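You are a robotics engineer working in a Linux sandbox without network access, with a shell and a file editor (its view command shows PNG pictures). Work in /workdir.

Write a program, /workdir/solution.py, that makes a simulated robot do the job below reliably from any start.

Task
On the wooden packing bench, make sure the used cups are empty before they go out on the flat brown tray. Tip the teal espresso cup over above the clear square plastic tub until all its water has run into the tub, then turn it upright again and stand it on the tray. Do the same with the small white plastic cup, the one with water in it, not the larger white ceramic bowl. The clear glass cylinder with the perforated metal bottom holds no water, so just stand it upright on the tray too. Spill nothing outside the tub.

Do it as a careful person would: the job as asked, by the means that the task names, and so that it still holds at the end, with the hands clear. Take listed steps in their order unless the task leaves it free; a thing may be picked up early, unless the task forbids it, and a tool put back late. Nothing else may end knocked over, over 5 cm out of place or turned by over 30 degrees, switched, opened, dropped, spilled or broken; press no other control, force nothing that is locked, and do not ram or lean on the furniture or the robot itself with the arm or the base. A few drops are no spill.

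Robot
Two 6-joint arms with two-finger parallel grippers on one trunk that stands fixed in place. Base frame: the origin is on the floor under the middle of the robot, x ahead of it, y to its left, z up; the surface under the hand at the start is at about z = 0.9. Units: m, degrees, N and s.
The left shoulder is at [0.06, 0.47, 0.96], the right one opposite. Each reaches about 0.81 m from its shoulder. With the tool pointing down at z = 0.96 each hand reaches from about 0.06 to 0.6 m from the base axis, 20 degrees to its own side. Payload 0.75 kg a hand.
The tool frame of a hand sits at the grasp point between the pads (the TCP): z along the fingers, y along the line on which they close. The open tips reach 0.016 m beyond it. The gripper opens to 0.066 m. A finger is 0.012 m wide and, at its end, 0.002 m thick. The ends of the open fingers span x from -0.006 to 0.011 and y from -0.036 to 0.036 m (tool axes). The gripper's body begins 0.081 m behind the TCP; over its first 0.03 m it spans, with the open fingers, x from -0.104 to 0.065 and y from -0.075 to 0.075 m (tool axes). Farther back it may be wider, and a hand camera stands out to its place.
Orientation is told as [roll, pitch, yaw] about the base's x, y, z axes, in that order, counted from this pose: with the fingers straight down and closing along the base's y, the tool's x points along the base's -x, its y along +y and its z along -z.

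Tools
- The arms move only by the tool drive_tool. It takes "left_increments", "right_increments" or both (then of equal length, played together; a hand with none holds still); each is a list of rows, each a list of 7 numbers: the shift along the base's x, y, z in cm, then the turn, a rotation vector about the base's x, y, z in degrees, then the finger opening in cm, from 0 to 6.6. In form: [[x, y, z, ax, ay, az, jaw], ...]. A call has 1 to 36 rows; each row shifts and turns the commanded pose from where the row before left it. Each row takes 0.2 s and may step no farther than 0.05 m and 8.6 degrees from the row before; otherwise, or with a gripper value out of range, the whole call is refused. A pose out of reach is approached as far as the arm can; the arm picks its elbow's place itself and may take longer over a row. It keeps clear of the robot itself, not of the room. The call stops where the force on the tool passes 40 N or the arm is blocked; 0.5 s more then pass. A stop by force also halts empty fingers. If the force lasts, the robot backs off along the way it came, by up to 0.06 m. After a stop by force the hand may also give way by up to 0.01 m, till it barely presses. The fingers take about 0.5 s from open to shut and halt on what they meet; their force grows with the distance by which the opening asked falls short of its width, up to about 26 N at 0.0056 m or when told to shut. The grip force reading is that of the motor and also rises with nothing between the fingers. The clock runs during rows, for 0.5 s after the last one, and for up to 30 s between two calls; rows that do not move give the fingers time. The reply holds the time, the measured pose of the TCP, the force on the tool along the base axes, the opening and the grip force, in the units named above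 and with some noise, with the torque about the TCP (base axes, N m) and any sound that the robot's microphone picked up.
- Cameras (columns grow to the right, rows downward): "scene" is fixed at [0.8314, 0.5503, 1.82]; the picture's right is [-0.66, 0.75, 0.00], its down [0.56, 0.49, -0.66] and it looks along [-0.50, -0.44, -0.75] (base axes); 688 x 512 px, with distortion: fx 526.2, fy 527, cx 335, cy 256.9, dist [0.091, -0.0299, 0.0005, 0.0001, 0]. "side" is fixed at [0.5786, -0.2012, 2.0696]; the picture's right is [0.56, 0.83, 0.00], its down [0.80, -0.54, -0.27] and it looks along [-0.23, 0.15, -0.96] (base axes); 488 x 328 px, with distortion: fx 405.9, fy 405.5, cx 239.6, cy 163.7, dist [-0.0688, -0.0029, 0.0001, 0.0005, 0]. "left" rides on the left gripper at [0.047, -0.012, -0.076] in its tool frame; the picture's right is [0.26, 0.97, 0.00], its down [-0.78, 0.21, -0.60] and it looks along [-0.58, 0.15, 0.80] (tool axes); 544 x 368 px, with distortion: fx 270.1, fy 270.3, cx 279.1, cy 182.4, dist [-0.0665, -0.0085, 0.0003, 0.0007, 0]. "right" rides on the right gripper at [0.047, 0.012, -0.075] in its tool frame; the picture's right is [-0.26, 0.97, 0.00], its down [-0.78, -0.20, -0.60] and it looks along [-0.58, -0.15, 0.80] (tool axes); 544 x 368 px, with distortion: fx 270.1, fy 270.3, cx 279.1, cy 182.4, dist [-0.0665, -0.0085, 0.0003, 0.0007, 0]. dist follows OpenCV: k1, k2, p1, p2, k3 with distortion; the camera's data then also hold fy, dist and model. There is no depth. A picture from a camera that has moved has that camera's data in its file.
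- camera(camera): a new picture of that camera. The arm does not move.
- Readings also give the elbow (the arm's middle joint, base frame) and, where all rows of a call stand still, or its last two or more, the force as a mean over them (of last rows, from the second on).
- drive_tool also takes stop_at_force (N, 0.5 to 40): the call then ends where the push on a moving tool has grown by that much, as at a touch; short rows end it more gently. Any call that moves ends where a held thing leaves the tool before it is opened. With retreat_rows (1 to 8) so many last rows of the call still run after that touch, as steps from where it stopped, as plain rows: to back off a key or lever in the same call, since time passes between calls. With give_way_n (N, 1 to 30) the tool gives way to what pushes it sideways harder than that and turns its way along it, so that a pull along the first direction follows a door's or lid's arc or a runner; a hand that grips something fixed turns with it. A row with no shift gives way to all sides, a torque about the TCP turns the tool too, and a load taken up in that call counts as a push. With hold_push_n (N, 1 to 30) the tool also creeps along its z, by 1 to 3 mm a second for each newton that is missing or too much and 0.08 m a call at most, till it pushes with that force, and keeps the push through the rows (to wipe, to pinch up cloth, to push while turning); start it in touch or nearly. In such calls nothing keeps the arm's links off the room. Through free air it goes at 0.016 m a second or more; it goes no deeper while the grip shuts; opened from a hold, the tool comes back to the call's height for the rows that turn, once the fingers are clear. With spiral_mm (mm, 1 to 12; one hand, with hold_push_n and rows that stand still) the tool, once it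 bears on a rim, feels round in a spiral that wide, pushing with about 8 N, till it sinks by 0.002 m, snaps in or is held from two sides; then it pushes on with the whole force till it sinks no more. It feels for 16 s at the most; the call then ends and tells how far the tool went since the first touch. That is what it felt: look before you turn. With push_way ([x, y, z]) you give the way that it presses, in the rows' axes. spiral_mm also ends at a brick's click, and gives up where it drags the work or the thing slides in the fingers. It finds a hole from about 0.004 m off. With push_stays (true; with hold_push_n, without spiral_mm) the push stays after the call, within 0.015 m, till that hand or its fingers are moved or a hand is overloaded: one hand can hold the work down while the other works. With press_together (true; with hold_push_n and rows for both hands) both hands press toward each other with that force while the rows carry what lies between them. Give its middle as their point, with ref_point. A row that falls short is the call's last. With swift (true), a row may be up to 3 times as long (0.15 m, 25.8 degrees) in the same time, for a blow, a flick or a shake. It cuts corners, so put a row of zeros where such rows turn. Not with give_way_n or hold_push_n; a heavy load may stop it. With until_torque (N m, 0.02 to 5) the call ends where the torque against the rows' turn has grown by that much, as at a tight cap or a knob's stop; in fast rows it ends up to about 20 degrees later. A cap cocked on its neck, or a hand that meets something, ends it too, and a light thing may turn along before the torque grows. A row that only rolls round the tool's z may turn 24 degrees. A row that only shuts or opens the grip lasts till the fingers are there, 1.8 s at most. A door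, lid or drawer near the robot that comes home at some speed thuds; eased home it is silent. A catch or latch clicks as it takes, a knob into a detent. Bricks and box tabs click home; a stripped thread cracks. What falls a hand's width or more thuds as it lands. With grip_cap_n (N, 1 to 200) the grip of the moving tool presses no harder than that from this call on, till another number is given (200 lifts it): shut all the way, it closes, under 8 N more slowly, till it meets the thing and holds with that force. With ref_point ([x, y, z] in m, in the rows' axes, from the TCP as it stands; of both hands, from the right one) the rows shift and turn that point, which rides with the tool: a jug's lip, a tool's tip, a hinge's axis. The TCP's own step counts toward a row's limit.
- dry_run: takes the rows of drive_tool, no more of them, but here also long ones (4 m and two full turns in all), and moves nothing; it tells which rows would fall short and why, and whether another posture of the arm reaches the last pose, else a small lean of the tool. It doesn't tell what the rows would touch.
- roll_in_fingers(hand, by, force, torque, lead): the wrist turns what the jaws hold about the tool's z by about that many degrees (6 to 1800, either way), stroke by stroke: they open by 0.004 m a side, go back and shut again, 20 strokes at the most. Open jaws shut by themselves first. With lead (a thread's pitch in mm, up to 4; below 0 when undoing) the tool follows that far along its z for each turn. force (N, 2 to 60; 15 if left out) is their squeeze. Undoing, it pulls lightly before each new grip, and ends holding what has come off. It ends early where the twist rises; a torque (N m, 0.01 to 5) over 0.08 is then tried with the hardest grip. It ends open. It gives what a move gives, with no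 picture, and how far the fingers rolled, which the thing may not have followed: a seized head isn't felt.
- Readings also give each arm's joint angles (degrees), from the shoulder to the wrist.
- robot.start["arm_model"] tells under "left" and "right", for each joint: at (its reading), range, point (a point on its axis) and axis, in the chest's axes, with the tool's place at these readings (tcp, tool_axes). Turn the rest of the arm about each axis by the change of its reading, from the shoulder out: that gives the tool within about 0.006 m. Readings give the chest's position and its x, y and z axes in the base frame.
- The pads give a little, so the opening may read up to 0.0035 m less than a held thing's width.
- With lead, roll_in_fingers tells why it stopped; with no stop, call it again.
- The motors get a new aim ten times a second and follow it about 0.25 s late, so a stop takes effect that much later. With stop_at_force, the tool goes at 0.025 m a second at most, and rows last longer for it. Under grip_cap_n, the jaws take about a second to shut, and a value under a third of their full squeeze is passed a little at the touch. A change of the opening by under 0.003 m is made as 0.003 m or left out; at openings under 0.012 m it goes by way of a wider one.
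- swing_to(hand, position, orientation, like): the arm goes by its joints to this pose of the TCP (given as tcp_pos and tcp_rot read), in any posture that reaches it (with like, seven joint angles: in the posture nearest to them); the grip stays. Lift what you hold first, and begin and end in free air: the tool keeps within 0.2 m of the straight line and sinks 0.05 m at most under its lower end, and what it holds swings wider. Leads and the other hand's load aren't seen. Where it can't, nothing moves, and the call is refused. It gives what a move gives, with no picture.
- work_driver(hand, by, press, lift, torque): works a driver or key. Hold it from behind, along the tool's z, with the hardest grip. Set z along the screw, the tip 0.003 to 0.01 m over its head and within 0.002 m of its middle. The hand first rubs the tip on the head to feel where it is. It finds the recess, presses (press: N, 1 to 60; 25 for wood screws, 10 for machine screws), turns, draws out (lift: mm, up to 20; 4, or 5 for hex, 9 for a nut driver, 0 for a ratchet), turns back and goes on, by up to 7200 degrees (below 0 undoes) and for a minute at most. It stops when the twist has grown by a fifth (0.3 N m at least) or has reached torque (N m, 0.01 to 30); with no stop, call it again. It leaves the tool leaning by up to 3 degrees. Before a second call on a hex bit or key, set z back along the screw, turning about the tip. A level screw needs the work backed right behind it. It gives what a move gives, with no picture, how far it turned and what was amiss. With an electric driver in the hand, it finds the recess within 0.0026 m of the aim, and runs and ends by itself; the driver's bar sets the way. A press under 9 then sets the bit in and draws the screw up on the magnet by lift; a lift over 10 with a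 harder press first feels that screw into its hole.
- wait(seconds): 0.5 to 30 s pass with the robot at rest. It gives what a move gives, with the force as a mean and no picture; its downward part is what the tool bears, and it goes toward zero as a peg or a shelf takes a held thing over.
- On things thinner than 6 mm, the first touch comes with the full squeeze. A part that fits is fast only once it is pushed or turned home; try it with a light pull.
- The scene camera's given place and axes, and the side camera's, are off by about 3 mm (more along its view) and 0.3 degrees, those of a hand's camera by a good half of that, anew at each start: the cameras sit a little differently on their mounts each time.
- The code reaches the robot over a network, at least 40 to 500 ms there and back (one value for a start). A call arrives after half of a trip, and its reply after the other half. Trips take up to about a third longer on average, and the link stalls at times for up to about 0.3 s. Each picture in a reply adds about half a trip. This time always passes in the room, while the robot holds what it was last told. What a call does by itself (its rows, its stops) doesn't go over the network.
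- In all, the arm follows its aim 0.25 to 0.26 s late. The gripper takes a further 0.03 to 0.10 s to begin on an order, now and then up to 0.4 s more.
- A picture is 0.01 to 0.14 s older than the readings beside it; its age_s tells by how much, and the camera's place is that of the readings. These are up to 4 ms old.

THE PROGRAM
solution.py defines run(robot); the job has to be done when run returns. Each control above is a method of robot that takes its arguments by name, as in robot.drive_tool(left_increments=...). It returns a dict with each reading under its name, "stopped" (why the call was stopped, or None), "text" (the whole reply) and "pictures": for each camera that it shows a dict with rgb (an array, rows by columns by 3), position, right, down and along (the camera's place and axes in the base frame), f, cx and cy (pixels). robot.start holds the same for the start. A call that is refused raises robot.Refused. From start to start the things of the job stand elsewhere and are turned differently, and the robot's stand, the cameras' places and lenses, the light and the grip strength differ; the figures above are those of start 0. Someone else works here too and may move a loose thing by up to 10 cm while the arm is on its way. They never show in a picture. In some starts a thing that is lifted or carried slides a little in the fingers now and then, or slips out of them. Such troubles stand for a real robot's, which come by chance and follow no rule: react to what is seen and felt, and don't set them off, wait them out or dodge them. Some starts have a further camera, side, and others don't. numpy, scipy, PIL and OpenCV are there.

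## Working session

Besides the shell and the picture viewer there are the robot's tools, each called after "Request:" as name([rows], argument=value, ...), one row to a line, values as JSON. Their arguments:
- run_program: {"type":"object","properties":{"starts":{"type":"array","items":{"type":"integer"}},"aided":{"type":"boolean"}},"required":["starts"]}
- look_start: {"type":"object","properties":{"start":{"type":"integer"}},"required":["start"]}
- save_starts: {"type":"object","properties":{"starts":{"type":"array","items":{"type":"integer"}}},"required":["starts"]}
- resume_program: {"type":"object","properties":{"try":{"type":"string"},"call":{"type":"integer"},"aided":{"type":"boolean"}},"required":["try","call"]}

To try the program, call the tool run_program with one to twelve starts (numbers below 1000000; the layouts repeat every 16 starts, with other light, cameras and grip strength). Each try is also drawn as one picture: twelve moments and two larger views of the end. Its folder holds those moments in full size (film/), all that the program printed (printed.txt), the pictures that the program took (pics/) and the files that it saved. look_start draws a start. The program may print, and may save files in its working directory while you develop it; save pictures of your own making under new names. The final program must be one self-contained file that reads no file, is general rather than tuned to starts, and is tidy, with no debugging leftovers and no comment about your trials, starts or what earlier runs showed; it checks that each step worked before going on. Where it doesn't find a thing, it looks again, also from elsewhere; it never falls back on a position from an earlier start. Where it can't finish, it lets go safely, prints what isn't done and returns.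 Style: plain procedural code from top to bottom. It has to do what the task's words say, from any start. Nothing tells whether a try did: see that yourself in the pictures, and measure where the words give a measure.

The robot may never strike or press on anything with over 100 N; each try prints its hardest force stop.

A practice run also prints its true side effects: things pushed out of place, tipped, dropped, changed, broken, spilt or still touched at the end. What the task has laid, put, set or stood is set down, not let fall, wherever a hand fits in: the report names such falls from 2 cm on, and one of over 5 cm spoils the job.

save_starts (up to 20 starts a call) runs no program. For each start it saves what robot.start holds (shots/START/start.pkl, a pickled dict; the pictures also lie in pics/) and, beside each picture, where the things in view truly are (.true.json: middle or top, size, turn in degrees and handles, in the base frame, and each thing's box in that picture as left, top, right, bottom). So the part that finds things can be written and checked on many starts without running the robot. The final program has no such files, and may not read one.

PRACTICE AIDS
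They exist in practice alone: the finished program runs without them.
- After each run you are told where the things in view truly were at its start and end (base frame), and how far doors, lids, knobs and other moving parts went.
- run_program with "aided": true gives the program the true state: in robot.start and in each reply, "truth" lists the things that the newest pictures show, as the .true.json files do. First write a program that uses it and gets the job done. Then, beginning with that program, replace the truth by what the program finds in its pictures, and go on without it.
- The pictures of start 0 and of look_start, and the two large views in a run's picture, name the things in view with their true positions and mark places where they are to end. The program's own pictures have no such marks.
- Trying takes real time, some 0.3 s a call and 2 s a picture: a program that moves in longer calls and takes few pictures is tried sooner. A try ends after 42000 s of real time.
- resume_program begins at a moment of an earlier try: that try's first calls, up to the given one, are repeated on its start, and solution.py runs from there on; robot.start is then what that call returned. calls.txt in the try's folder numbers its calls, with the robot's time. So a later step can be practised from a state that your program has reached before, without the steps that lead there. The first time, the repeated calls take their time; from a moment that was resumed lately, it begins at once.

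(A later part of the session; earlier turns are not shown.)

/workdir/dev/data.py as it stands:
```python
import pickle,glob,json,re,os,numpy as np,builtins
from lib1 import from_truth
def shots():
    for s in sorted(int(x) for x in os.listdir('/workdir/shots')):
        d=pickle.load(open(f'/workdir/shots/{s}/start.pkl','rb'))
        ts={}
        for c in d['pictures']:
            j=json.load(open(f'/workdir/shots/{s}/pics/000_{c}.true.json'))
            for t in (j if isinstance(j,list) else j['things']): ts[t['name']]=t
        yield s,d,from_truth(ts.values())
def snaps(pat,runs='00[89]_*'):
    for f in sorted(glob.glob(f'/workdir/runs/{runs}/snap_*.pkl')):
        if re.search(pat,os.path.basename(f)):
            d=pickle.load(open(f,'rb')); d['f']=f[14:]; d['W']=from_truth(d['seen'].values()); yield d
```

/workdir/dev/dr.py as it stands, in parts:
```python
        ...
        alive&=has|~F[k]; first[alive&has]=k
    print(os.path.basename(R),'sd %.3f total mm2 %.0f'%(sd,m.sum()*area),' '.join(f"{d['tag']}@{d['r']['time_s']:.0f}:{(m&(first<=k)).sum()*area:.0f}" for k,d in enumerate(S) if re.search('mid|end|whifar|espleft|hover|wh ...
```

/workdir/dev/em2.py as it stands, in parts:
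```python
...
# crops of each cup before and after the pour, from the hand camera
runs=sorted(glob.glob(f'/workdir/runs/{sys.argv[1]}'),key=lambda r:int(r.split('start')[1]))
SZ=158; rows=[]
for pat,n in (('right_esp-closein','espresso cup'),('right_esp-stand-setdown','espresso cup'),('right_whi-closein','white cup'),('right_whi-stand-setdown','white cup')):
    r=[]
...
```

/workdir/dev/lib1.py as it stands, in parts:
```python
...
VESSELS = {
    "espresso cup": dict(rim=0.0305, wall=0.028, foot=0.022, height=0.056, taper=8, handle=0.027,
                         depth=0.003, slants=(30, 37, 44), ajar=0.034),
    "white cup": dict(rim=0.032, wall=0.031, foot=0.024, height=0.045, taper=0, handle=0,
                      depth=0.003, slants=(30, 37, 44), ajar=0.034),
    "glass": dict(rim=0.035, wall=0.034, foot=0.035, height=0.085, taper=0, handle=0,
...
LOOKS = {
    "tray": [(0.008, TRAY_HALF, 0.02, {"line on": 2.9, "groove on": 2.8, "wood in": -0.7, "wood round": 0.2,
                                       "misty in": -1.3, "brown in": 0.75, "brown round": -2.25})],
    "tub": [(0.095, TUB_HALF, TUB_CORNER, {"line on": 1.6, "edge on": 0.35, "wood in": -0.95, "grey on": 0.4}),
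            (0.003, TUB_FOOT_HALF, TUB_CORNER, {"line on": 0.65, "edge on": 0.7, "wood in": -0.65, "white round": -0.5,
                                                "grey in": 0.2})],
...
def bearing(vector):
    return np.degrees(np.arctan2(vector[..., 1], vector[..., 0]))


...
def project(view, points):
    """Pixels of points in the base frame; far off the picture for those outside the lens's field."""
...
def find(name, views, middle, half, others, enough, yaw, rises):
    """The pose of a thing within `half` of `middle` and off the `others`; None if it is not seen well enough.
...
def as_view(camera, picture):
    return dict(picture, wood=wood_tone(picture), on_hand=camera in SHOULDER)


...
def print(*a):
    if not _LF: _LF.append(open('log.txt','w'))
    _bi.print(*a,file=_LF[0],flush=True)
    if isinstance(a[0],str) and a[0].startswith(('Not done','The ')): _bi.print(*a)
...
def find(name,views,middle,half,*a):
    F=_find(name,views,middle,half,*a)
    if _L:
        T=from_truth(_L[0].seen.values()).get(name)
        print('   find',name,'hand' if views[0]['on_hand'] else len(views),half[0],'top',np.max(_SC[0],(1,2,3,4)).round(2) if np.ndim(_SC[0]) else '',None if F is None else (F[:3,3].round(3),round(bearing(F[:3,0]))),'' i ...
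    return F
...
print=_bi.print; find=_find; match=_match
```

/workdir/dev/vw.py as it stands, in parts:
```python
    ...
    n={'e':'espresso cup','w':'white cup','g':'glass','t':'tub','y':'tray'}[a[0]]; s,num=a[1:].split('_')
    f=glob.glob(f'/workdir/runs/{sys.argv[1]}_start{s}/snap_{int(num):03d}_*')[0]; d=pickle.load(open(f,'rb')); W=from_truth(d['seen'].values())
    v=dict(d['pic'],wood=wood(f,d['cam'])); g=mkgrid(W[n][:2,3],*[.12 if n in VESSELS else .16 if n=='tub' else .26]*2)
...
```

View /workdir/dev/m1.png

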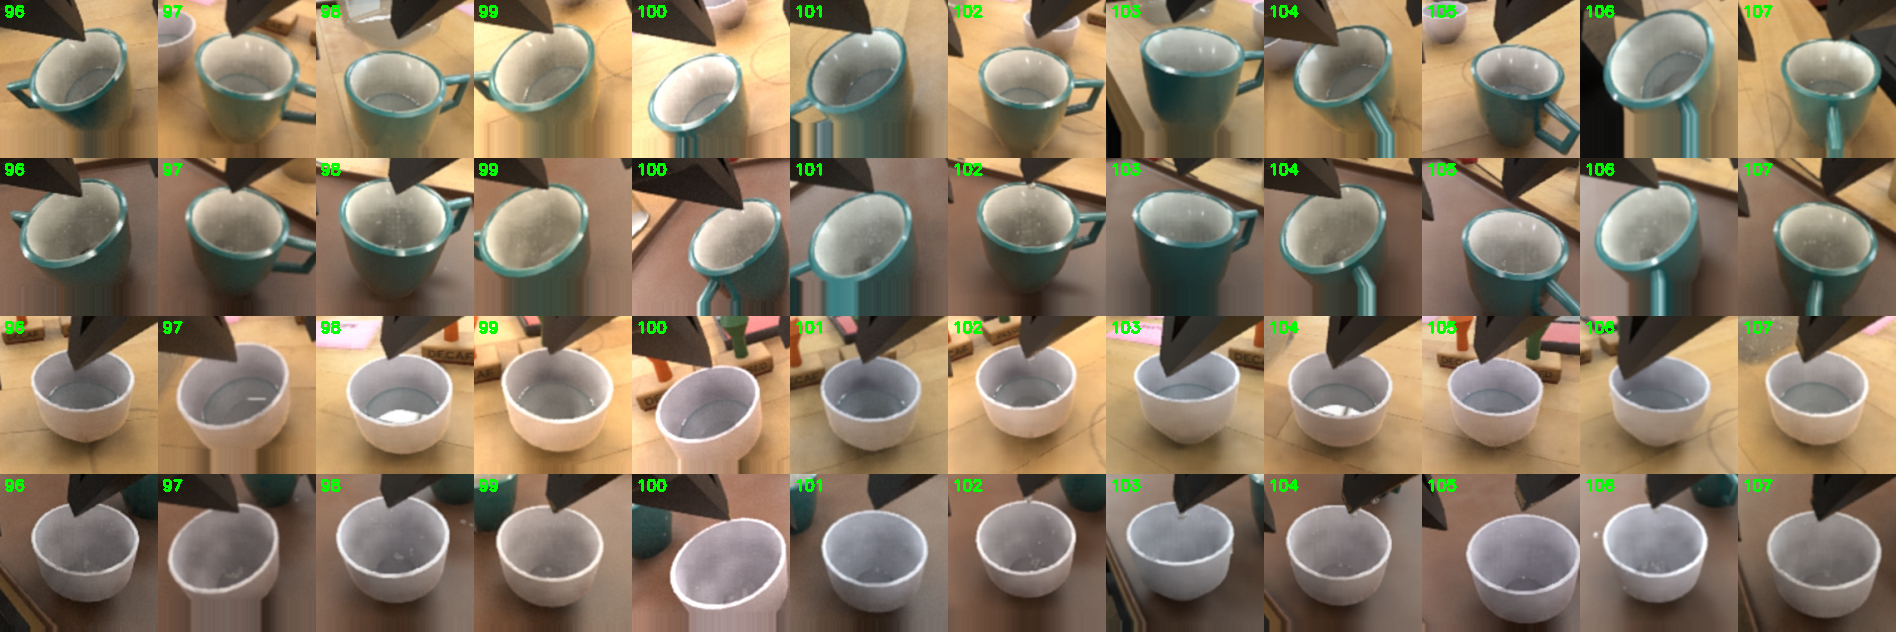

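```bash
cd /workdir/dev; cat > em3.py <<'E'
from data import *
from lib1 import *
import sys
runs=sorted(glob.glob(f'/workdir/runs/{sys.argv[1]}'),key=lambda r:int(r.split('start')[1]))
SZ=158; rows=[]
for pat,n in (('side_esp-closein','white cup'),('side_checktray','white cup'),('side_checktray','espresso cup'),('side_checktray','tub')):
    r=[]
    for R in runs:
        ds=list(snaps(pat,os.path.basename(R)))
        if not ds: continue
        d=ds[-1]
        p=d['W'][n][:3,3]-[0,0,.015]
        u,w=project(d['pic'],p); h=40 if n!='tub' else 90
        im=cv2.resize(cv2.getRectSubPix(np.ascontiguousarray(d['pic']['rgb'][...,::-1]),(h,h),(float(u),float(w))),(250,250),interpolation=cv2.INTER_CUBIC)
        cv2.putText(im,R.split('start')[1],(4,16),0,.5,(0,255,0),2); r.append(im)
    rows.append(np.hstack(r))
cv2.imwrite('m1.png',np.vstack(rows))
E
python3 em3.py '014*'; python3 - <<'E'
import pickle
M=pickle.load(open('/workdir/runs/014_start100/moves.pkl','rb'))
for t in M[-1]['r']['truth']:
    if any(k in t['name'] for k in ('cup','tub','measure')): print(t)
print(M[3]['r']['text'][:1500])
E
```

```text
{'name': 'espresso cup', 'centre': [0.416, 0.042, 0.932], 'size': [0.088, 0.061, 0.056], 'yaw': 172.0, 'tilt': 0, 'foot_top_z': [0.904, 0.96]}
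{'name': 'food tub', 'centre': [0.537, -0.268, 0.947], 'size': [0.145, 0.145, 0.095], 'yaw': 12.0, 'tilt': 0, 'foot_top_z': [0.9, 0.995]}
{'name': 'powder measure', 'centre': [0.419, -0.081, 0.927], 'size': [0.064, 0.064, 0.045], 'yaw': 73.0, 'tilt': 0, 'foot_top_z': [0.904, 0.949]}
{'name': 'cupping bowl', 'centre': [0.68, 0.56, 0.931], 'size': [0.088, 0.084, 0.061], 'yaw': -90.0, 'tilt': 0, 'foot_top_z': [0.9, 0.961]}
time_s: 17.1
left_tcp_pos: [0.3005, 0.4702, 1.1583]
left_tcp_rot: [0.1, 0.4, -0.2]
left_contact_force: [-0.5, 0.7, 0.4]
left_mean force: [-0.73, 0.29, -0.57]
left_ft_torque: [-0.06, -0.01, -0.05]
left_finger_gap: 0.066
left_gripper_force: 0.0
left_joint angles: [0.0, -19.3, 0.0, 90.8, -0.1, 108.9, -0.2]
left_elbow: [0.017, 0.47, 1.2631]
right_tcp_pos: [0.5218, -0.2862, 1.0334]
right_tcp_rot: [-32.3, 72.8, -142.1]
right_contact_force: [7.7, 1.3, 1.8]
right_mean force: [7.41, 1.41, 1.58]
right_ft_torque: [-0.29, 0.03, -0.2]
right_finger_gap: 0.006
right_gripper_force: 25.8
right_joint angles: [0.1, 15.9, 0.0, 103.8, 86.1, 66.9, 72.8]
right_elbow: [0.1998, -0.4699, 1.232]
right joints allow a turn about the tool's z of: [100.0, -240.0]
chest position: [0.0001, 0.0002, 0.9599]
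chest axes: [[1.0, 0.0, 0.0], [0.0, 1.0, 0.0], [0.0, 0.0, 1.0]]
```

View /workdir/dev/m1.png

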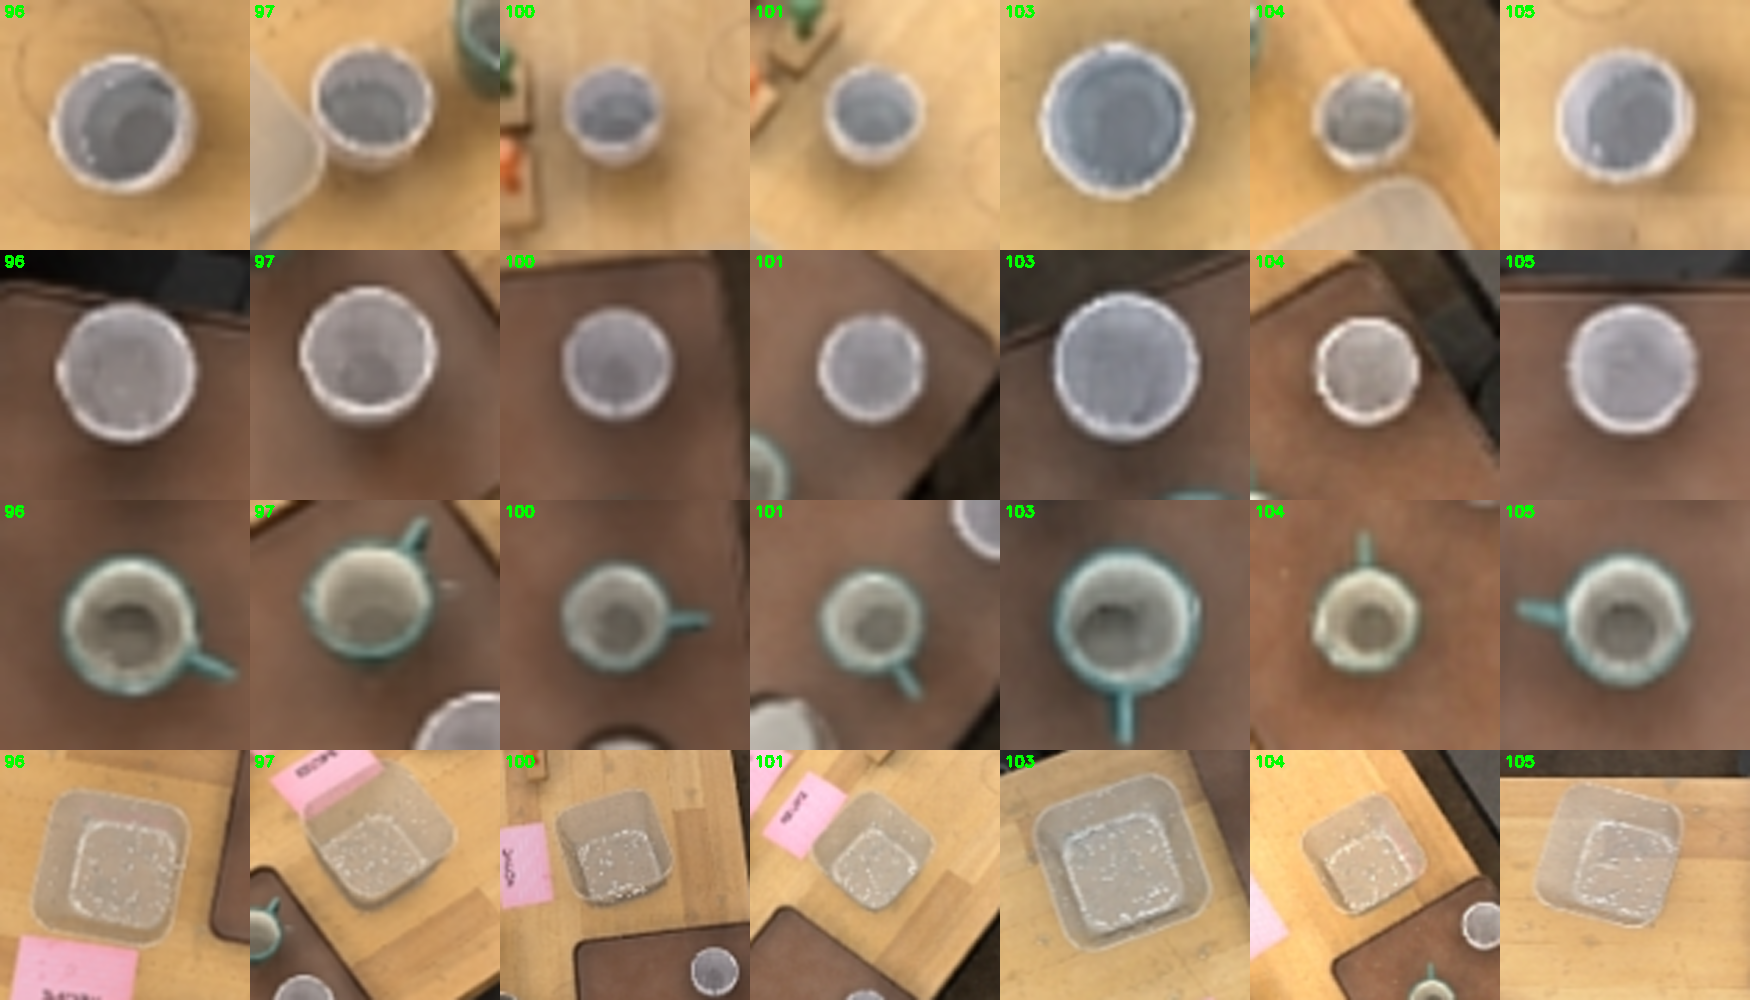

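```bash
cd /workdir/dev; cat > em4.py <<'E'
from data import *
from lib1 import *
import sys
runs=sorted(glob.glob(f'/workdir/runs/{sys.argv[1]}'),key=lambda r:int(r.split('start')[1]))
r=[]
for R in runs:
    ds=list(snaps(sys.argv[2] if len(sys.argv)>2 else 'right_esp-stand-setdown',os.path.basename(R)))
    if not ds: continue
    d=ds[-1]; n='espresso cup' if 'esp' in d['tag'] else 'white cup'
    p=d['W'][n][:3,3]-[0,0,.008]
    u,w=project(d['pic'],p)
    im=cv2.resize(cv2.getRectSubPix(np.ascontiguousarray(d['pic']['rgb'][...,::-1]),(150,150),(float(u),float(w))),(450,450),interpolation=cv2.INTER_CUBIC)[::-1,::-1].copy()
    cv2.putText(im,R.split('start')[1],(4,16),0,.5,(0,255,0),2); r.append(im)
while len(r)%4: r.append(0*r[0])
cv2.imwrite('m1.png',np.vstack([np.hstack(r[i:i+4]) for i in range(0,len(r),4)]))
E
python3 em4.py '014*'; python3 hz.py '014*'
```

```text
96 esp lip 90 rise  -3 gap 5.0 pick (-2, 8, 897) | hover (-5, 6, 1030) | tipped (-20, 103, 991) | above (-7, 7, 919) | t [16.9]
96 whi lip 120 rise  -3 gap 5.8 pick (0, 1, 899) | hover (-2, 2, 1034) | tipped (4, 107, 1012) | above (-2, 2, 936) | t [43.7]
96 gla lip None rise  -6 gap 2.2 pick (1, 3, 899) | hover  | tipped  | above (2, 2, 933) | t []
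97 esp lip 90 rise   3 gap 5.8 pick (-5, 0, 900) | hover (-8, 2, 1034) | tipped (-11, 107, 1012) | above (-7, 0, 930) | t [15.8]
97 whi lip 120 rise   0 gap 4.1 pick (-2, 4, 899) | hover (-4, 4, 1033) | tipped (-11, 104, 982) | above (-3, 2, 937) | t [40.4]
97 gla lip None rise  -6 gap 2.4 pick (3, 2, 900) | hover  | tipped  | above (4, 2, 931) | t []
98 esp lip 120 rise  -9 gap 7.0 pick (5, 3, 899) | hover (-8, 4, 1012) | tipped (-9, 110, 991) | above (-7, 3, 922) | t [18.1]
98 whi lip 120 rise  -9 gap 4.4 pick (6, 1, 899) | hover (-3, 4, 1028) | tipped (12, 111, 1014) | above (-1, 4, 930) | t [42.2]
98 gla lip None rise   6 gap 4.1 pick (-6, 0, 900) | hover  | tipped  | above (-10, 4, 925) | t []
99 esp lip 90 rise   6 gap 3.7 pick (-10, 2, 899) | hover (-8, 3, 1036) | tipped (-18, 103, 1006) | above (-10, 1, 925) | t [14.9]
99 whi lip 120 rise   0 gap 3.6 pick (0, 4, 899) | hover (0, 5, 1040) | tipped (-13, 103, 998) | above (-6, 7, 932) | t [40.4]
99 gla lip None rise  -6 gap 2.2 pick (3, 0, 900) | hover  | tipped  | above (-10, 1, 919) | t []
100 esp lip 90 rise -12 gap 7.6 pick (5, 6, 896) | hover (-1, 11, 1023) | tipped (-22, 95, 981) | above (-3, 19, 914) | t [17.1]
100 whi lip 120 rise -18 gap 5.8 pick (13, 3, 898) | hover (13, 1, 1033) | tipped (-12, 104, 967) | above (13, 2, 934) | t [45.9]
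100 gla lip None rise  -6 gap 4.4 pick (4, 5, 899) | hover  | tipped  | above (5, 4, 932) | t []
101 esp lip 120 rise   3 gap 3.6 pick (-8, 4, 898) | hover (-7, 4, 1024) | tipped (-19, 102, 994) | above (-6, 4, 927) | t [19.3]
101 whi lip 120 rise  -3 gap 4.7 pick (-1, 7, 897) | hover (-1, 3, 1037) | tipped (-4, 104, 1004) | above (0, 4, 937) | t [45.9]
101 gla lip None rise  -6 gap 4.3 pick (3, 2, 900) | hover  | tipped  | above (2, 3, 931) | t []
102 esp lip 120 rise  -6 gap 5.9 pick (1, 1, 899) | hover (-8, 4, 1015) | tipped (-10, 110, 996) | above (-6, 3, 927) | t [16.8]
102 whi lip 120 rise   0 gap 3.0 pick (-4, 1, 900) | hover (-11, 5, 1031) | tipped (4, 111, 1017) | above (-8, 7, 934) | t [41.3]
102 gla lip None rise  -6 gap 2.3 pick (2, 4, 900) | hover  | tipped  | above (2, 3, 930) | t []
103 esp lip 90 rise   9 gap 5.7 pick (-13, 4, 899) | hover (-16, 3, 1030) | tipped (-7, 103, 1005) | above (-14, 5, 921) | t [18.9]
103 whi lip 120 rise  -3 gap 6.2 pick (2, 2, 899) | hover (2, 5, 1039) | tipped (-18, 102, 983) | above (-11, 14, 917) | t [46.1]
103 gla lip None rise  -6 gap 2.5 pick (4, 1, 900) | hover  | tipped  | above (4, 1, 936) | t []
104 esp lip 120 rise   3 gap 6.2 pick (-6, 4, 898) | hover (-7, 4, 1026) | tipped (-7, 107, 1007) | above (-6, 0, 928) | t [16.6]
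104 whi lip 120 rise  -6 gap 6.8 pick (3, 1, 900) | hover (1, 7, 1037) | tipped (-14, 97, 991) | above (-7, 10, 928) | t [42.2]
104 gla lip None rise  -0 gap 4.0 pick (-2, 0, 900) | hover  | tipped  | above (-6, 2, 929) | t []
105 esp lip 120 rise  -6 gap 7.0 pick (3, 2, 899) | hover (2, 0, 1025) | tipped (-24, 104, 967) | above (6, 3, 931) | t [15.7]
105 whi lip 120 rise -12 gap 7.6 pick (11, 3, 899) | hover (7, 6, 1037) | tipped (-14, 103, 985) | above (10, 6, 937) | t [42.4]
105 gla lip None rise  -6 gap 3.0 pick (3, 2, 900) | hover  | tipped  | above (3, 2, 929) | t []
106 esp lip 120 rise   6 gap 3.6 pick (-11, 6, 898) | hover (-13, 5, 1025) | tipped (-8, 103, 1010) | above (-11, 3, 927) | t [16.8]
106 whi lip 120 rise  -6 gap 4.7 pick (2, 3, 898) | hover (5, 4, 1041) | tipped (-8, 103, 999) | above (-1, 3, 932) | t [42.3]
106 gla lip None rise  -0 gap 2.1 pick (0, 2, 900) | hover  | tipped  | above (-1, 2, 931) | t []
107 esp lip 90 rise   3 gap 5.6 pick (-5, 4, 897) | hover (-8, 1, 1033) | tipped (-8, 106, 1012) | above (-5, 4, 927) | t [20.7]
107 whi lip 120 rise  -6 gap 4.0 pick (3, 2, 899) | hover (6, 4, 1038) | tipped (-22, 103, 983) | above (3, 2, 930) | t [54.8]
107 gla lip None rise  -6 gap 2.8 pick (2, 4, 899) | hover  | tipped  | above (3, 4, 933) | t []
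```

View /workdir/dev/m1.png

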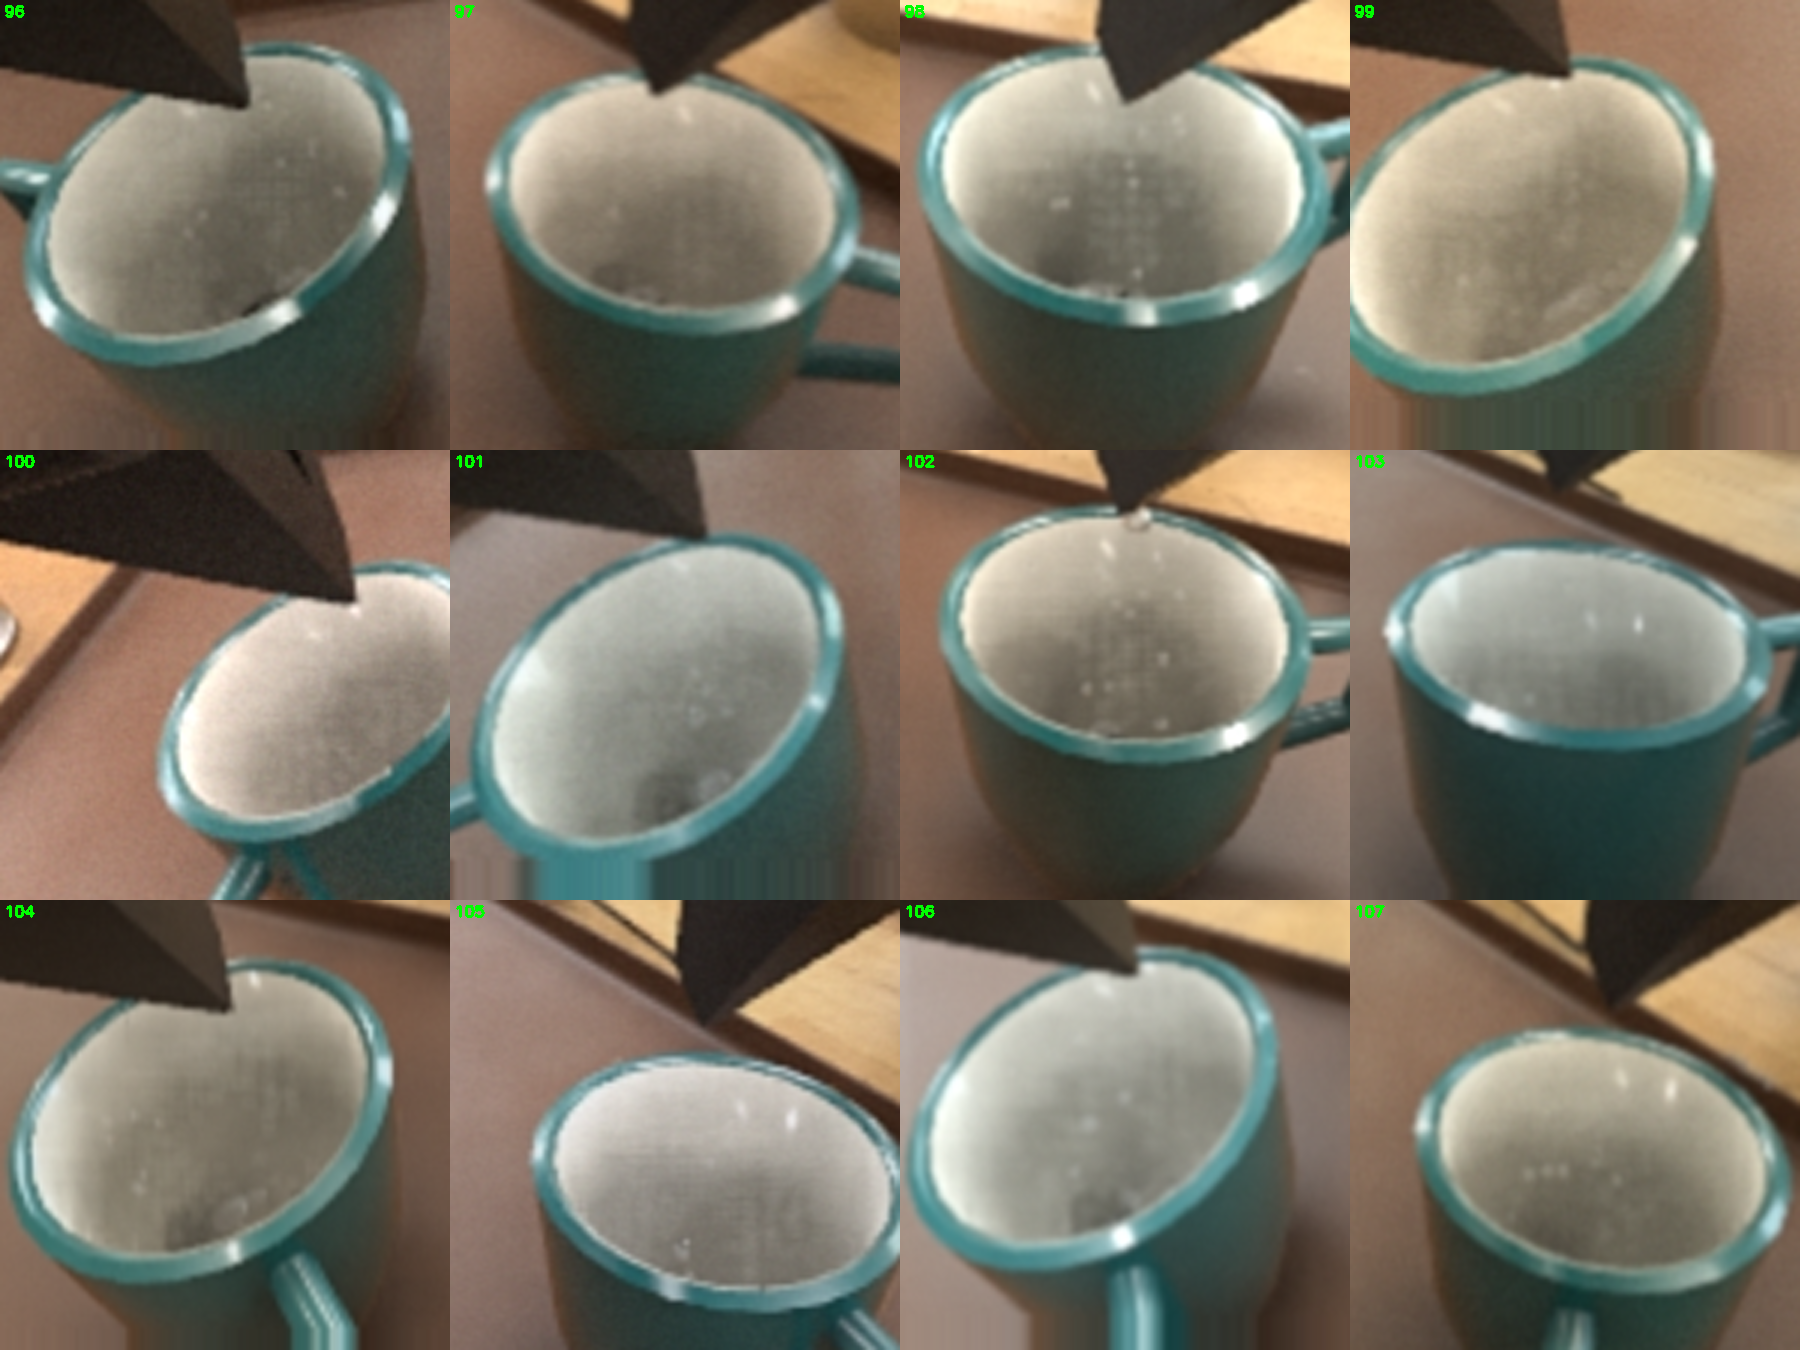

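```bash
cd /workdir/dev; sed -i "s/re.search('mid|end|whifar|espleft|hover|whileft|glafar|final',d\['tag'\])/True/" dr.py; python3 dr.py '014*' | cut -c1-260; echo; grep -n -A8 'None' ../runs/014_start97/log.txt | cut -c1-220 | head -30; echo; sed -n '/whi-closein/,/whi-pour/p' ../runs/014_start107/log.txt | cut -c1-220; head -8 ../runs/014_start107/log.txt | cut -c1-220
```

```text
014_start100 sd 0.008 total mm2 916 esp-closein@4:15 esp-pour@11:44 esp-stand@24:110 whi-closein@32:235 whi-pour@40:264 whi-stand@53:579 gla-stand@68:902 checktray@76:916
014_start101 sd 0.006 total mm2 733 esp-closein@5:35 esp-pour@13:56 esp-stand@26:84 whi-closein@34:335 whi-pour@40:580 whi-stand@52:650 gla-stand@67:726 checktray@74:733
014_start102 sd 0.005 total mm2 1705 esp-closein@5:27 esp-pour@12:104 esp-stand@23:410 whi-closein@30:426 whi-pour@36:1208 whi-stand@48:1530 gla-stand@63:1705 checktray@70:1705
014_start103 sd 0.006 total mm2 2240 esp-closein@6:0 esp-pour@13:407 esp-stand@25:460 whi-closein@33:905 whi-pour@40:1297 whi-stand@52:1682 gla-stand@69:1817 checktray@76:2240
014_start104 sd 0.009 total mm2 357 esp-closein@5:0 esp-pour@12:0 esp-stand@22:0 whi-closein@30:75 whi-pour@37:278 whi-stand@49:293 gla-stand@65:357 checktray@72:357
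014_start105 sd 0.006 total mm2 1177 esp-closein@4:14 esp-pour@10:32 esp-stand@23:408 whi-closein@30:621 whi-pour@37:885 whi-stand@49:1149 gla-stand@64:1167 checktray@71:1177
014_start106 sd 0.005 total mm2 3557 esp-closein@5:34 esp-pour@12:470 esp-stand@22:931 whi-closein@30:1325 whi-pour@37:2944 whi-stand@50:3263 gla-stand@66:3414 checktray@73:3557
014_start107 sd 0.003 total mm2 833 esp-closein@6:0 esp-pour@15:0 esp-stand@27:36 whi-closein@34:119 whi-closein-search@40:160 whi-closein@43:254 whi-pour@49:657 whi-stand@61:668 gla-stand@77:802 checktray@83:833
014_start96 sd 0.005 total mm2 1597 esp-closein@4:5 esp-pour@11:26 esp-stand@23:788 whi-closein@31:840 whi-pour@38:959 whi-stand@50:1291 gla-stand@66:1566 checktray@73:1597
014_start97 sd 0.004 total mm2 1328 esp-closein@4:31 esp-pour@10:49 esp-stand@22:94 whi-closein@29:507 whi-pour@35:741 whi-stand@47:1100 gla-closein-search@56:1284 gla-stand@63:1315 checktray@70:1328
014_start98 sd 0.004 total mm2 614 esp-closein@6:0 esp-pour@13:0 esp-stand@24:5 whi-closein@31:111 whi-pour@37:397 whi-stand@48:559 gla-stand@63:600 checktray@70:614
014_start99 sd 0.010 total mm2 125 esp-closein@4:11 esp-pour@10:11 esp-stand@22:49 whi-closein@29:49 whi-pour@35:54 whi-stand@46:114 gla-stand@61:125 checktray@68:125

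41:   find glass hand 0.035 top [1.03] None 
42-      truth glass [0.433, 0.307, 0.943] 87.0 0 [0.9, 0.986]
43-      truth glass [0.425, 0.288, 0.942] 87.0 0 [0.9, 0.985]
44-   find glass 3 0.13 top [1.93 1.6  1.09] (array([0.437, 0.305, 0.985]), 0) ('err', array([12., 17.,  0.]), -87)
45-34 gla-closein rows5 t 58.0 left [0.4164, 0.2802, 1.037] [-0.1, -9.6, -22.2] lag [-0.  3. -3.] F [7.1, -3.2, 4.5] gap 0.0422 [28.5, 2.3, 0.0, 92.1, -1.0, 76.1, 6.4]  
46-   find glass hand 0.035 top [1.17] (array([0.425, 0.29 , 0.979]), 0) ('err', array([-0.,  2., -6.]), -87)
47-36 gla-closein rows9 t 61.0 left [0.4144, 0.2576, 0.9731] [0.1, -10.4, -22.3] lag [-0. -0.  3.] F [-2.4, 2.9, 3.5] gap 0.0024 [31.8, 5.8, 0.0, 100.3, -2.0, 63.8, 10.2]  
48-      truth glass [0.425, 0.286, 0.943] 85.0 2 [0.9, 0.987]
49-37 gla-stand rows8 t 63.2 left [0.4012, 0.0966, 1.0038] [-0.3, -9.7, -58.5] lag [-2.  3. -5.] F [-14.3, 14.7, -8.0] gap 0.0024 [46.7, 23.3, 0.0, 68.9, 2.3, 78.5, -12.1]  

12 whi-closein rows10 t 34.1 right [0.3511, -0.2345, 0.9919] [0.2, -29.1, 45.3] lag [-3.  1. -6.] F [9.7, 9.7, 2.6] gap 0.0342 [36.7, -12.1, 0.0, 121.4, 6.5, 42.2, -12.4]  
   find white cup hand 0.035 top [1.3] (array([ 0.412, -0.254,  0.93 ]), 0) ('err', array([  9.,  -2., -15.]), -69)
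   find tub 1 0.13 top [2.04] (array([ 0.447, -0.102,  0.9  ]), 10) ('err', array([-1.,  2.,  0.]), -88)
15 whi-closein rows10 t 37.8 right [0.3899, -0.23, 0.9296] [-0.1, -30.5, 45.5] lag [-2.  0.  3.] F [-4.5, -2.6, 6.7] gap 0.0106 [33.0, -1.0, 0.0, 123.1, 12.9, 28.6, -22.2]  
      truth white cup [0.401, -0.245, 0.924] 80.0 4 [0.898, 0.949]
16 whi-closein-withdraw rows8 t 40.3 right [0.3721, -0.2452, 1.003] [0.6, -28.4, 45.2] lag [ -4.   1. -13.] F [-0.1, 0.9, -9.6] gap 0.0336 [32.3, -10.3, 0.0, 117.2, 9.4, 45.9, -18.0]  
      truth white cup [0.402, -0.248, 0.923] 79.0 0 [0.9, 0.945]
   find white cup 2 0.13 top [1.3  0.89] (array([ 0.4  , -0.248,  0.945]), 0) ('err', array([-2., -0.,  0.]), -79)
19 whi-closein rows6 t 42.8 right [0.3581, -0.2624, 1.0013] [0.2, -30.4, 67.9] lag [-2.  1.  3.] F [2.4, 1.4, 7.0] gap 0.0336 [23.6, -11.4, 0.0, 119.3, 26.5, 52.6, -57.1]  
   find white cup hand 0.035 top [1.17] (array([ 0.405, -0.243,  0.939]), 0) ('err', array([ 3.,  5., -6.]), -79)
   find tub 1 0.13 top [1.99] (array([ 0.447, -0.102,  0.9  ]), 10) ('err', array([-1.,  2.,  0.]), -88)
22 whi-closein rows9 t 46.2 right [0.3769, -0.2293, 0.9388] [0.3, -30.4, 67.4] lag [-1. -1.  3.] F [-1.4, -2.0, 5.0] gap 0.004 [27.8, -0.8, 0.0, 120.7, 30.5, 40.1, -59.9]  
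      truth white cup [0.397, -0.24, 0.923] 88.0 2 [0.899, 0.947]
23 whi-pour rows11 t 49.1 right [0.4374, -0.0744, 1.0746] [-0.1, -29.5, 20.7] lag [-2. -2. -6.] F [-11.6, -16.4, -9.6] gap 0.004 [51.7, 20.7, 0.0, 63.8, -15.7, 70.4, 33.0]  
side hidden
   find tray 1 0.21 top [2.54] (array([0.38, 0.17, 0.9 ]), 0) ('err', array([0., 0., 0.]), 0)
   find tub 1 0.21 top [2.04] (array([ 0.447, -0.102,  0.9  ]), 10) ('err', array([-1.,  2.,  0.]), -88)
   find espresso cup 3 0.21 top [1.48 0.68 1.4 ] (array([ 0.301, -0.362,  0.956]), 75) ('err', array([-7.,  8.,  0.]), 2)
   find white cup 3 0.21 top [1.26 0.57 1.51] (array([ 0.397, -0.237,  0.945]), 0) ('err', array([-6., 15.,  0.]), -69)
   find glass 3 0.21 top [1.21 1.89 0.39] (array([0.313, 0.49 , 0.985]), 0) ('err', array([-7., -1.,  0.]), 43)
1 esp-closein rows14 t 5.6 right [0.3346, -0.3348, 1.0092] [-10.0, -30.7, -84.7] lag [-3. -3.  0.] F [-10.9, -10.5, -5.5] gap 0.034 [38.5, 6.3, 0.0, 97.8, -19.4, 101.6, 126.4]  
   find espresso cup hand 0.035 top [1.74] (array([ 0.304, -0.362,  0.959]), 75) ('err', array([-4.,  8.,  3.]), 2)
```

```bash
cd /workdir/dev; cat > dv.py <<'E'
from data import *
from lib1 import *
import sys
rows=[]
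for s in sys.argv[2:]:
    R=f'{sys.argv[1]}_start{s}'
    S=list(snaps('_scene_',R)); r=[]
    for tag in ('esp-closein','whi-closein','whi-pour','checktray'):
        d=[x for x in S if x['tag']==tag][-1]
        u,w=project(d['pic'],S[0]['W']['tub'][:3,3])
        im=cv2.resize(cv2.getRectSubPix(np.ascontiguousarray(d['pic']['rgb'][...,::-1]),(200,160),(float(u),float(w))),(480,384),interpolation=cv2.INTER_CUBIC)
        cv2.putText(im,s+' '+tag,(4,16),0,.5,(0,255,0),2); r.append(im)
    rows.append(np.hstack(r))
cv2.imwrite('m1.png',np.vstack(rows))
E
python3 dv.py 014 106 103 102
```

```text
(no output)
```

View /workdir/dev/m1.png

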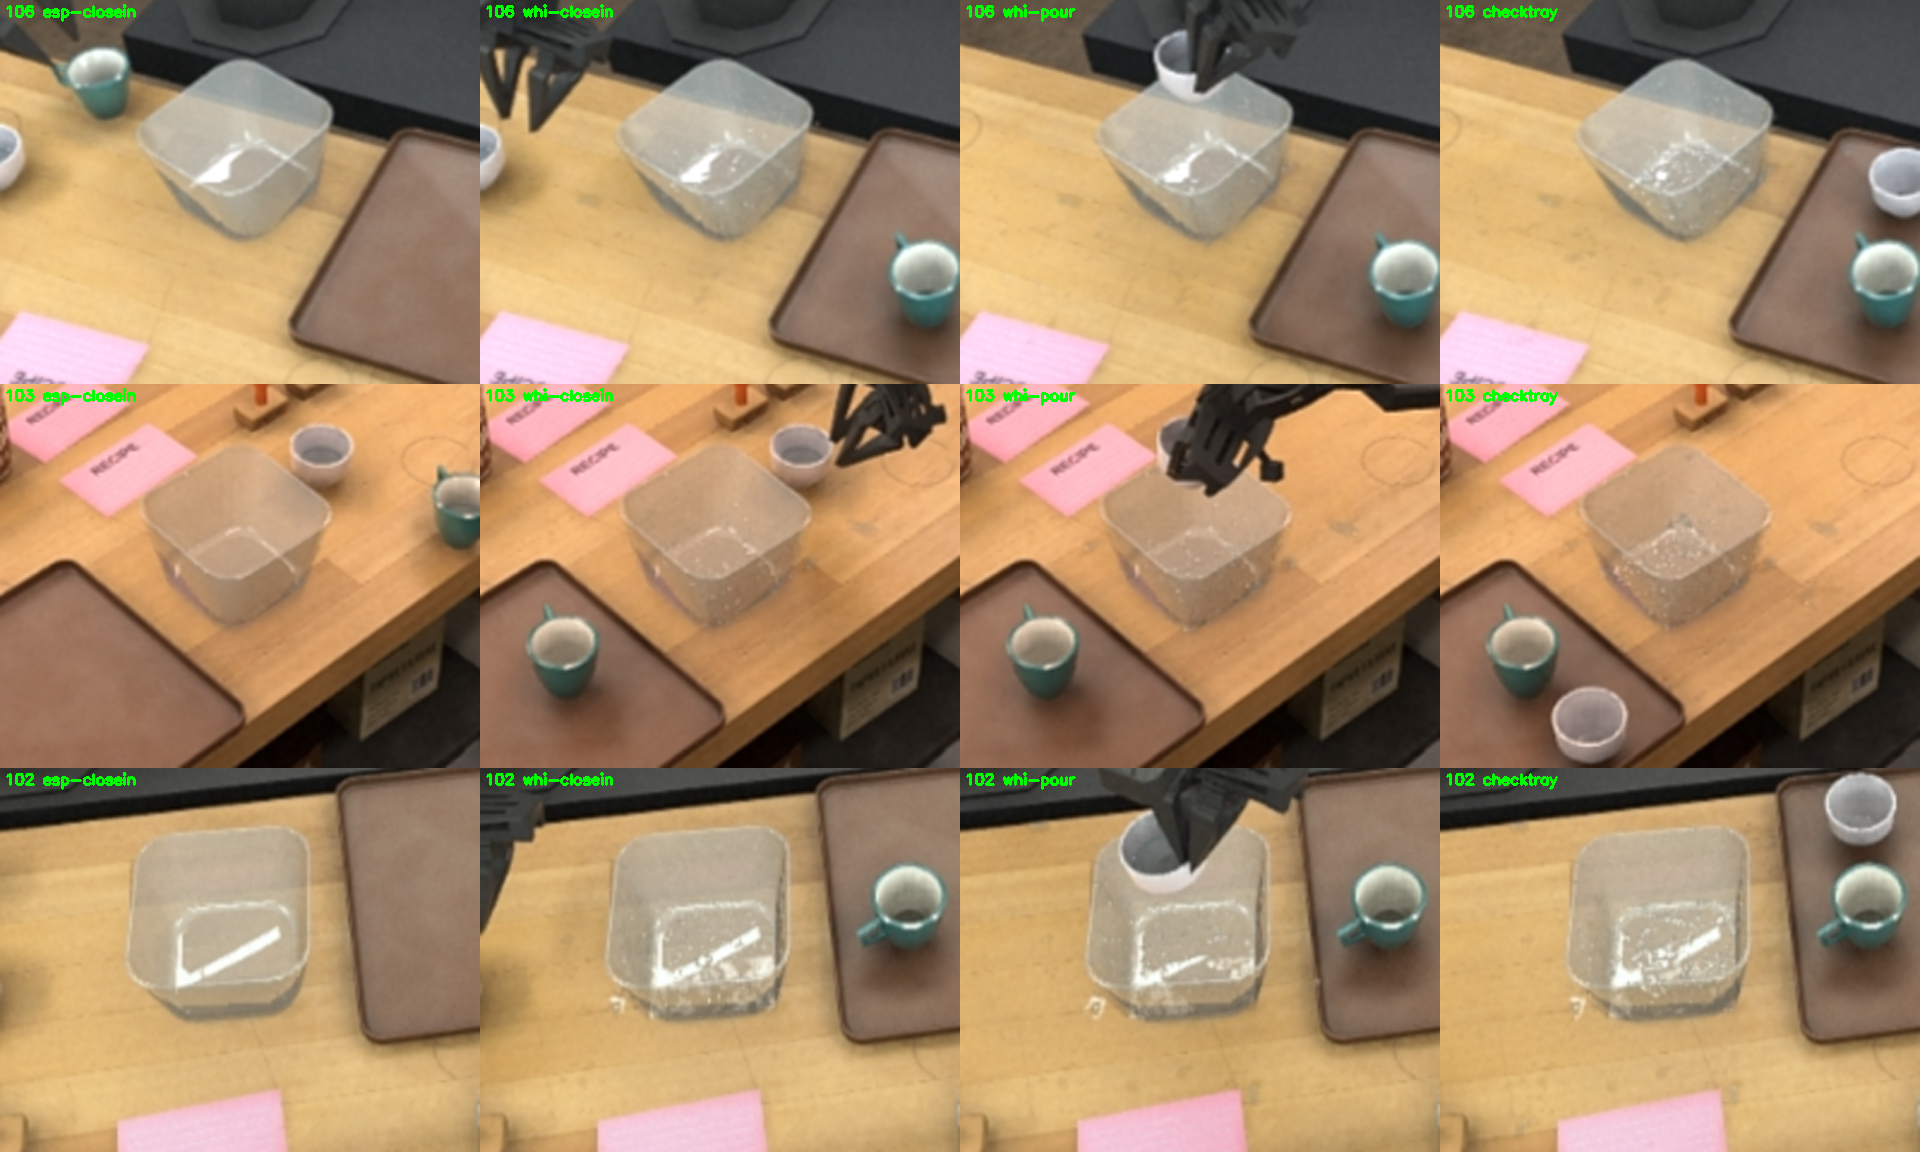

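```bash
cd /workdir/dev; cat > rb.py <<'E'
from data import *
import lib1
from lib1 import *
import sys
from multiprocessing import Pool
def work(a):
    n,d=a; v=as_view(d['cam'],d['pic']); T=d['W'][n]; out=[]
    base=LOOKS[n][0]
    for R in {'white cup':(0.031,0.0305,0.030,0.0295),'espresso cup':(0.029,),'glass':(0.034,0.033)}[n]:
        LOOKS[n][0]=(base[0],R,R,base[3])
        F=find(n,[v],T[:2,3],(.035,.035),{},0.7,bearing(T[:3,0]),np.arange(-0.024,0.025,0.003))
        out.append(np.nan if F is None else (F[2,3]-T[2,3])*1e3)
    LOOKS[n][0]=base
    return d['f'].split('/')[0],n,d['tag'],out
J=[(n,d) for n,p in (('espresso cup','right_esp-(closein|stand-setdown)'),('white cup','right_whi-(closein|stand-setdown)'),('glass','left_gla-(closein|stand-setdown)')) for d in snaps(p+r'\.pkl','014*')]
res=Pool(4).map(work,J)
for n in VESSELS:
    for tag in ('closein','setdown'):
        A=np.array([r[3] for r in res if r[1]==n and r[2].endswith(tag)]); print(n,tag,'mean',np.nanmean(A,0).round(1),'sd',np.nanstd(A,0).round(1)); print(A.T.round())
E
time python3 rb.py
```

```text
espresso cup closein mean [-0.5] sd [6.1]
[[-12.   3.  -3.   9.   0.  -6.   6.   0.  -3.   3.  -9.   6.]]
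espresso cup setdown mean [0.] sd [7.6]
[[-19.  -1.   2.   2.   5. -10.   8.  -4.  -1.   5.   5.   8.]]
white cup closein mean [-7.4 -5.3 -4.6 -2.8] sd [5.5 5.4 5.7 5.3]
[[-21.  -6.  -3.  -3.  -9. -12.  -6. -12.  -6.  -3.  -3. -12.   0.]
 [-18.  -3.   0.   0.  -6. -12.  -6. -12.  -3.  -3.   0.  -6.   0.]
 [-18.  -3.   3.   0.  -3. -12.  -3. -12.  -3.  -3.   0.  -6.   0.]
 [-18.   0.   3.   0.  -3.  -6.  -3.  -6.   0.   0.   0.  -6.   3.]]
white cup setdown mean [-5.5 -3.7 -2.  -1. ] sd [6.4 6.9 5.5 6. ]
[[-22.  -7.  -4.   2.  -7. -13.  -1.  -7.  -4.  -4.   2.  -1.]
 [-22.  -4.  -4.   2.  -1. -13.   2.  -1.  -4.  -4.   2.   2.]
 [-16.  -1.  -1.   5.  -1. -10.   2.  -1.  -1.  -4.   2.   2.]
 [-16.  -1.  -1.   5.  -1. -10.   2.  -1.   2.  -1.   5.   5.]]
glass closein mean [ -9.9 -10.8] sd [8.8 8.6]
[[ -3. -24.  -6.  -6.   3.  -9.  -0.  -3. -12.  -9. -24. -24. -12.]
 [-15. -24.  -6.  -6.   3.  -9.   0.  -3. -12.  -9. -24. -24. -12.]]
glass setdown mean [-25.  -23.5] sd [7.6 8.2]
[[-28. -28.  -1. -28. -28. -28. -28. -28. -28. -28. -19. -28.]
 [-13. -28.  -1. -28. -28. -28. -28. -28. -28. -28. -19. -25.]]
real	0m8.950s
user	0m15.391s
sys	0m0.256s
```

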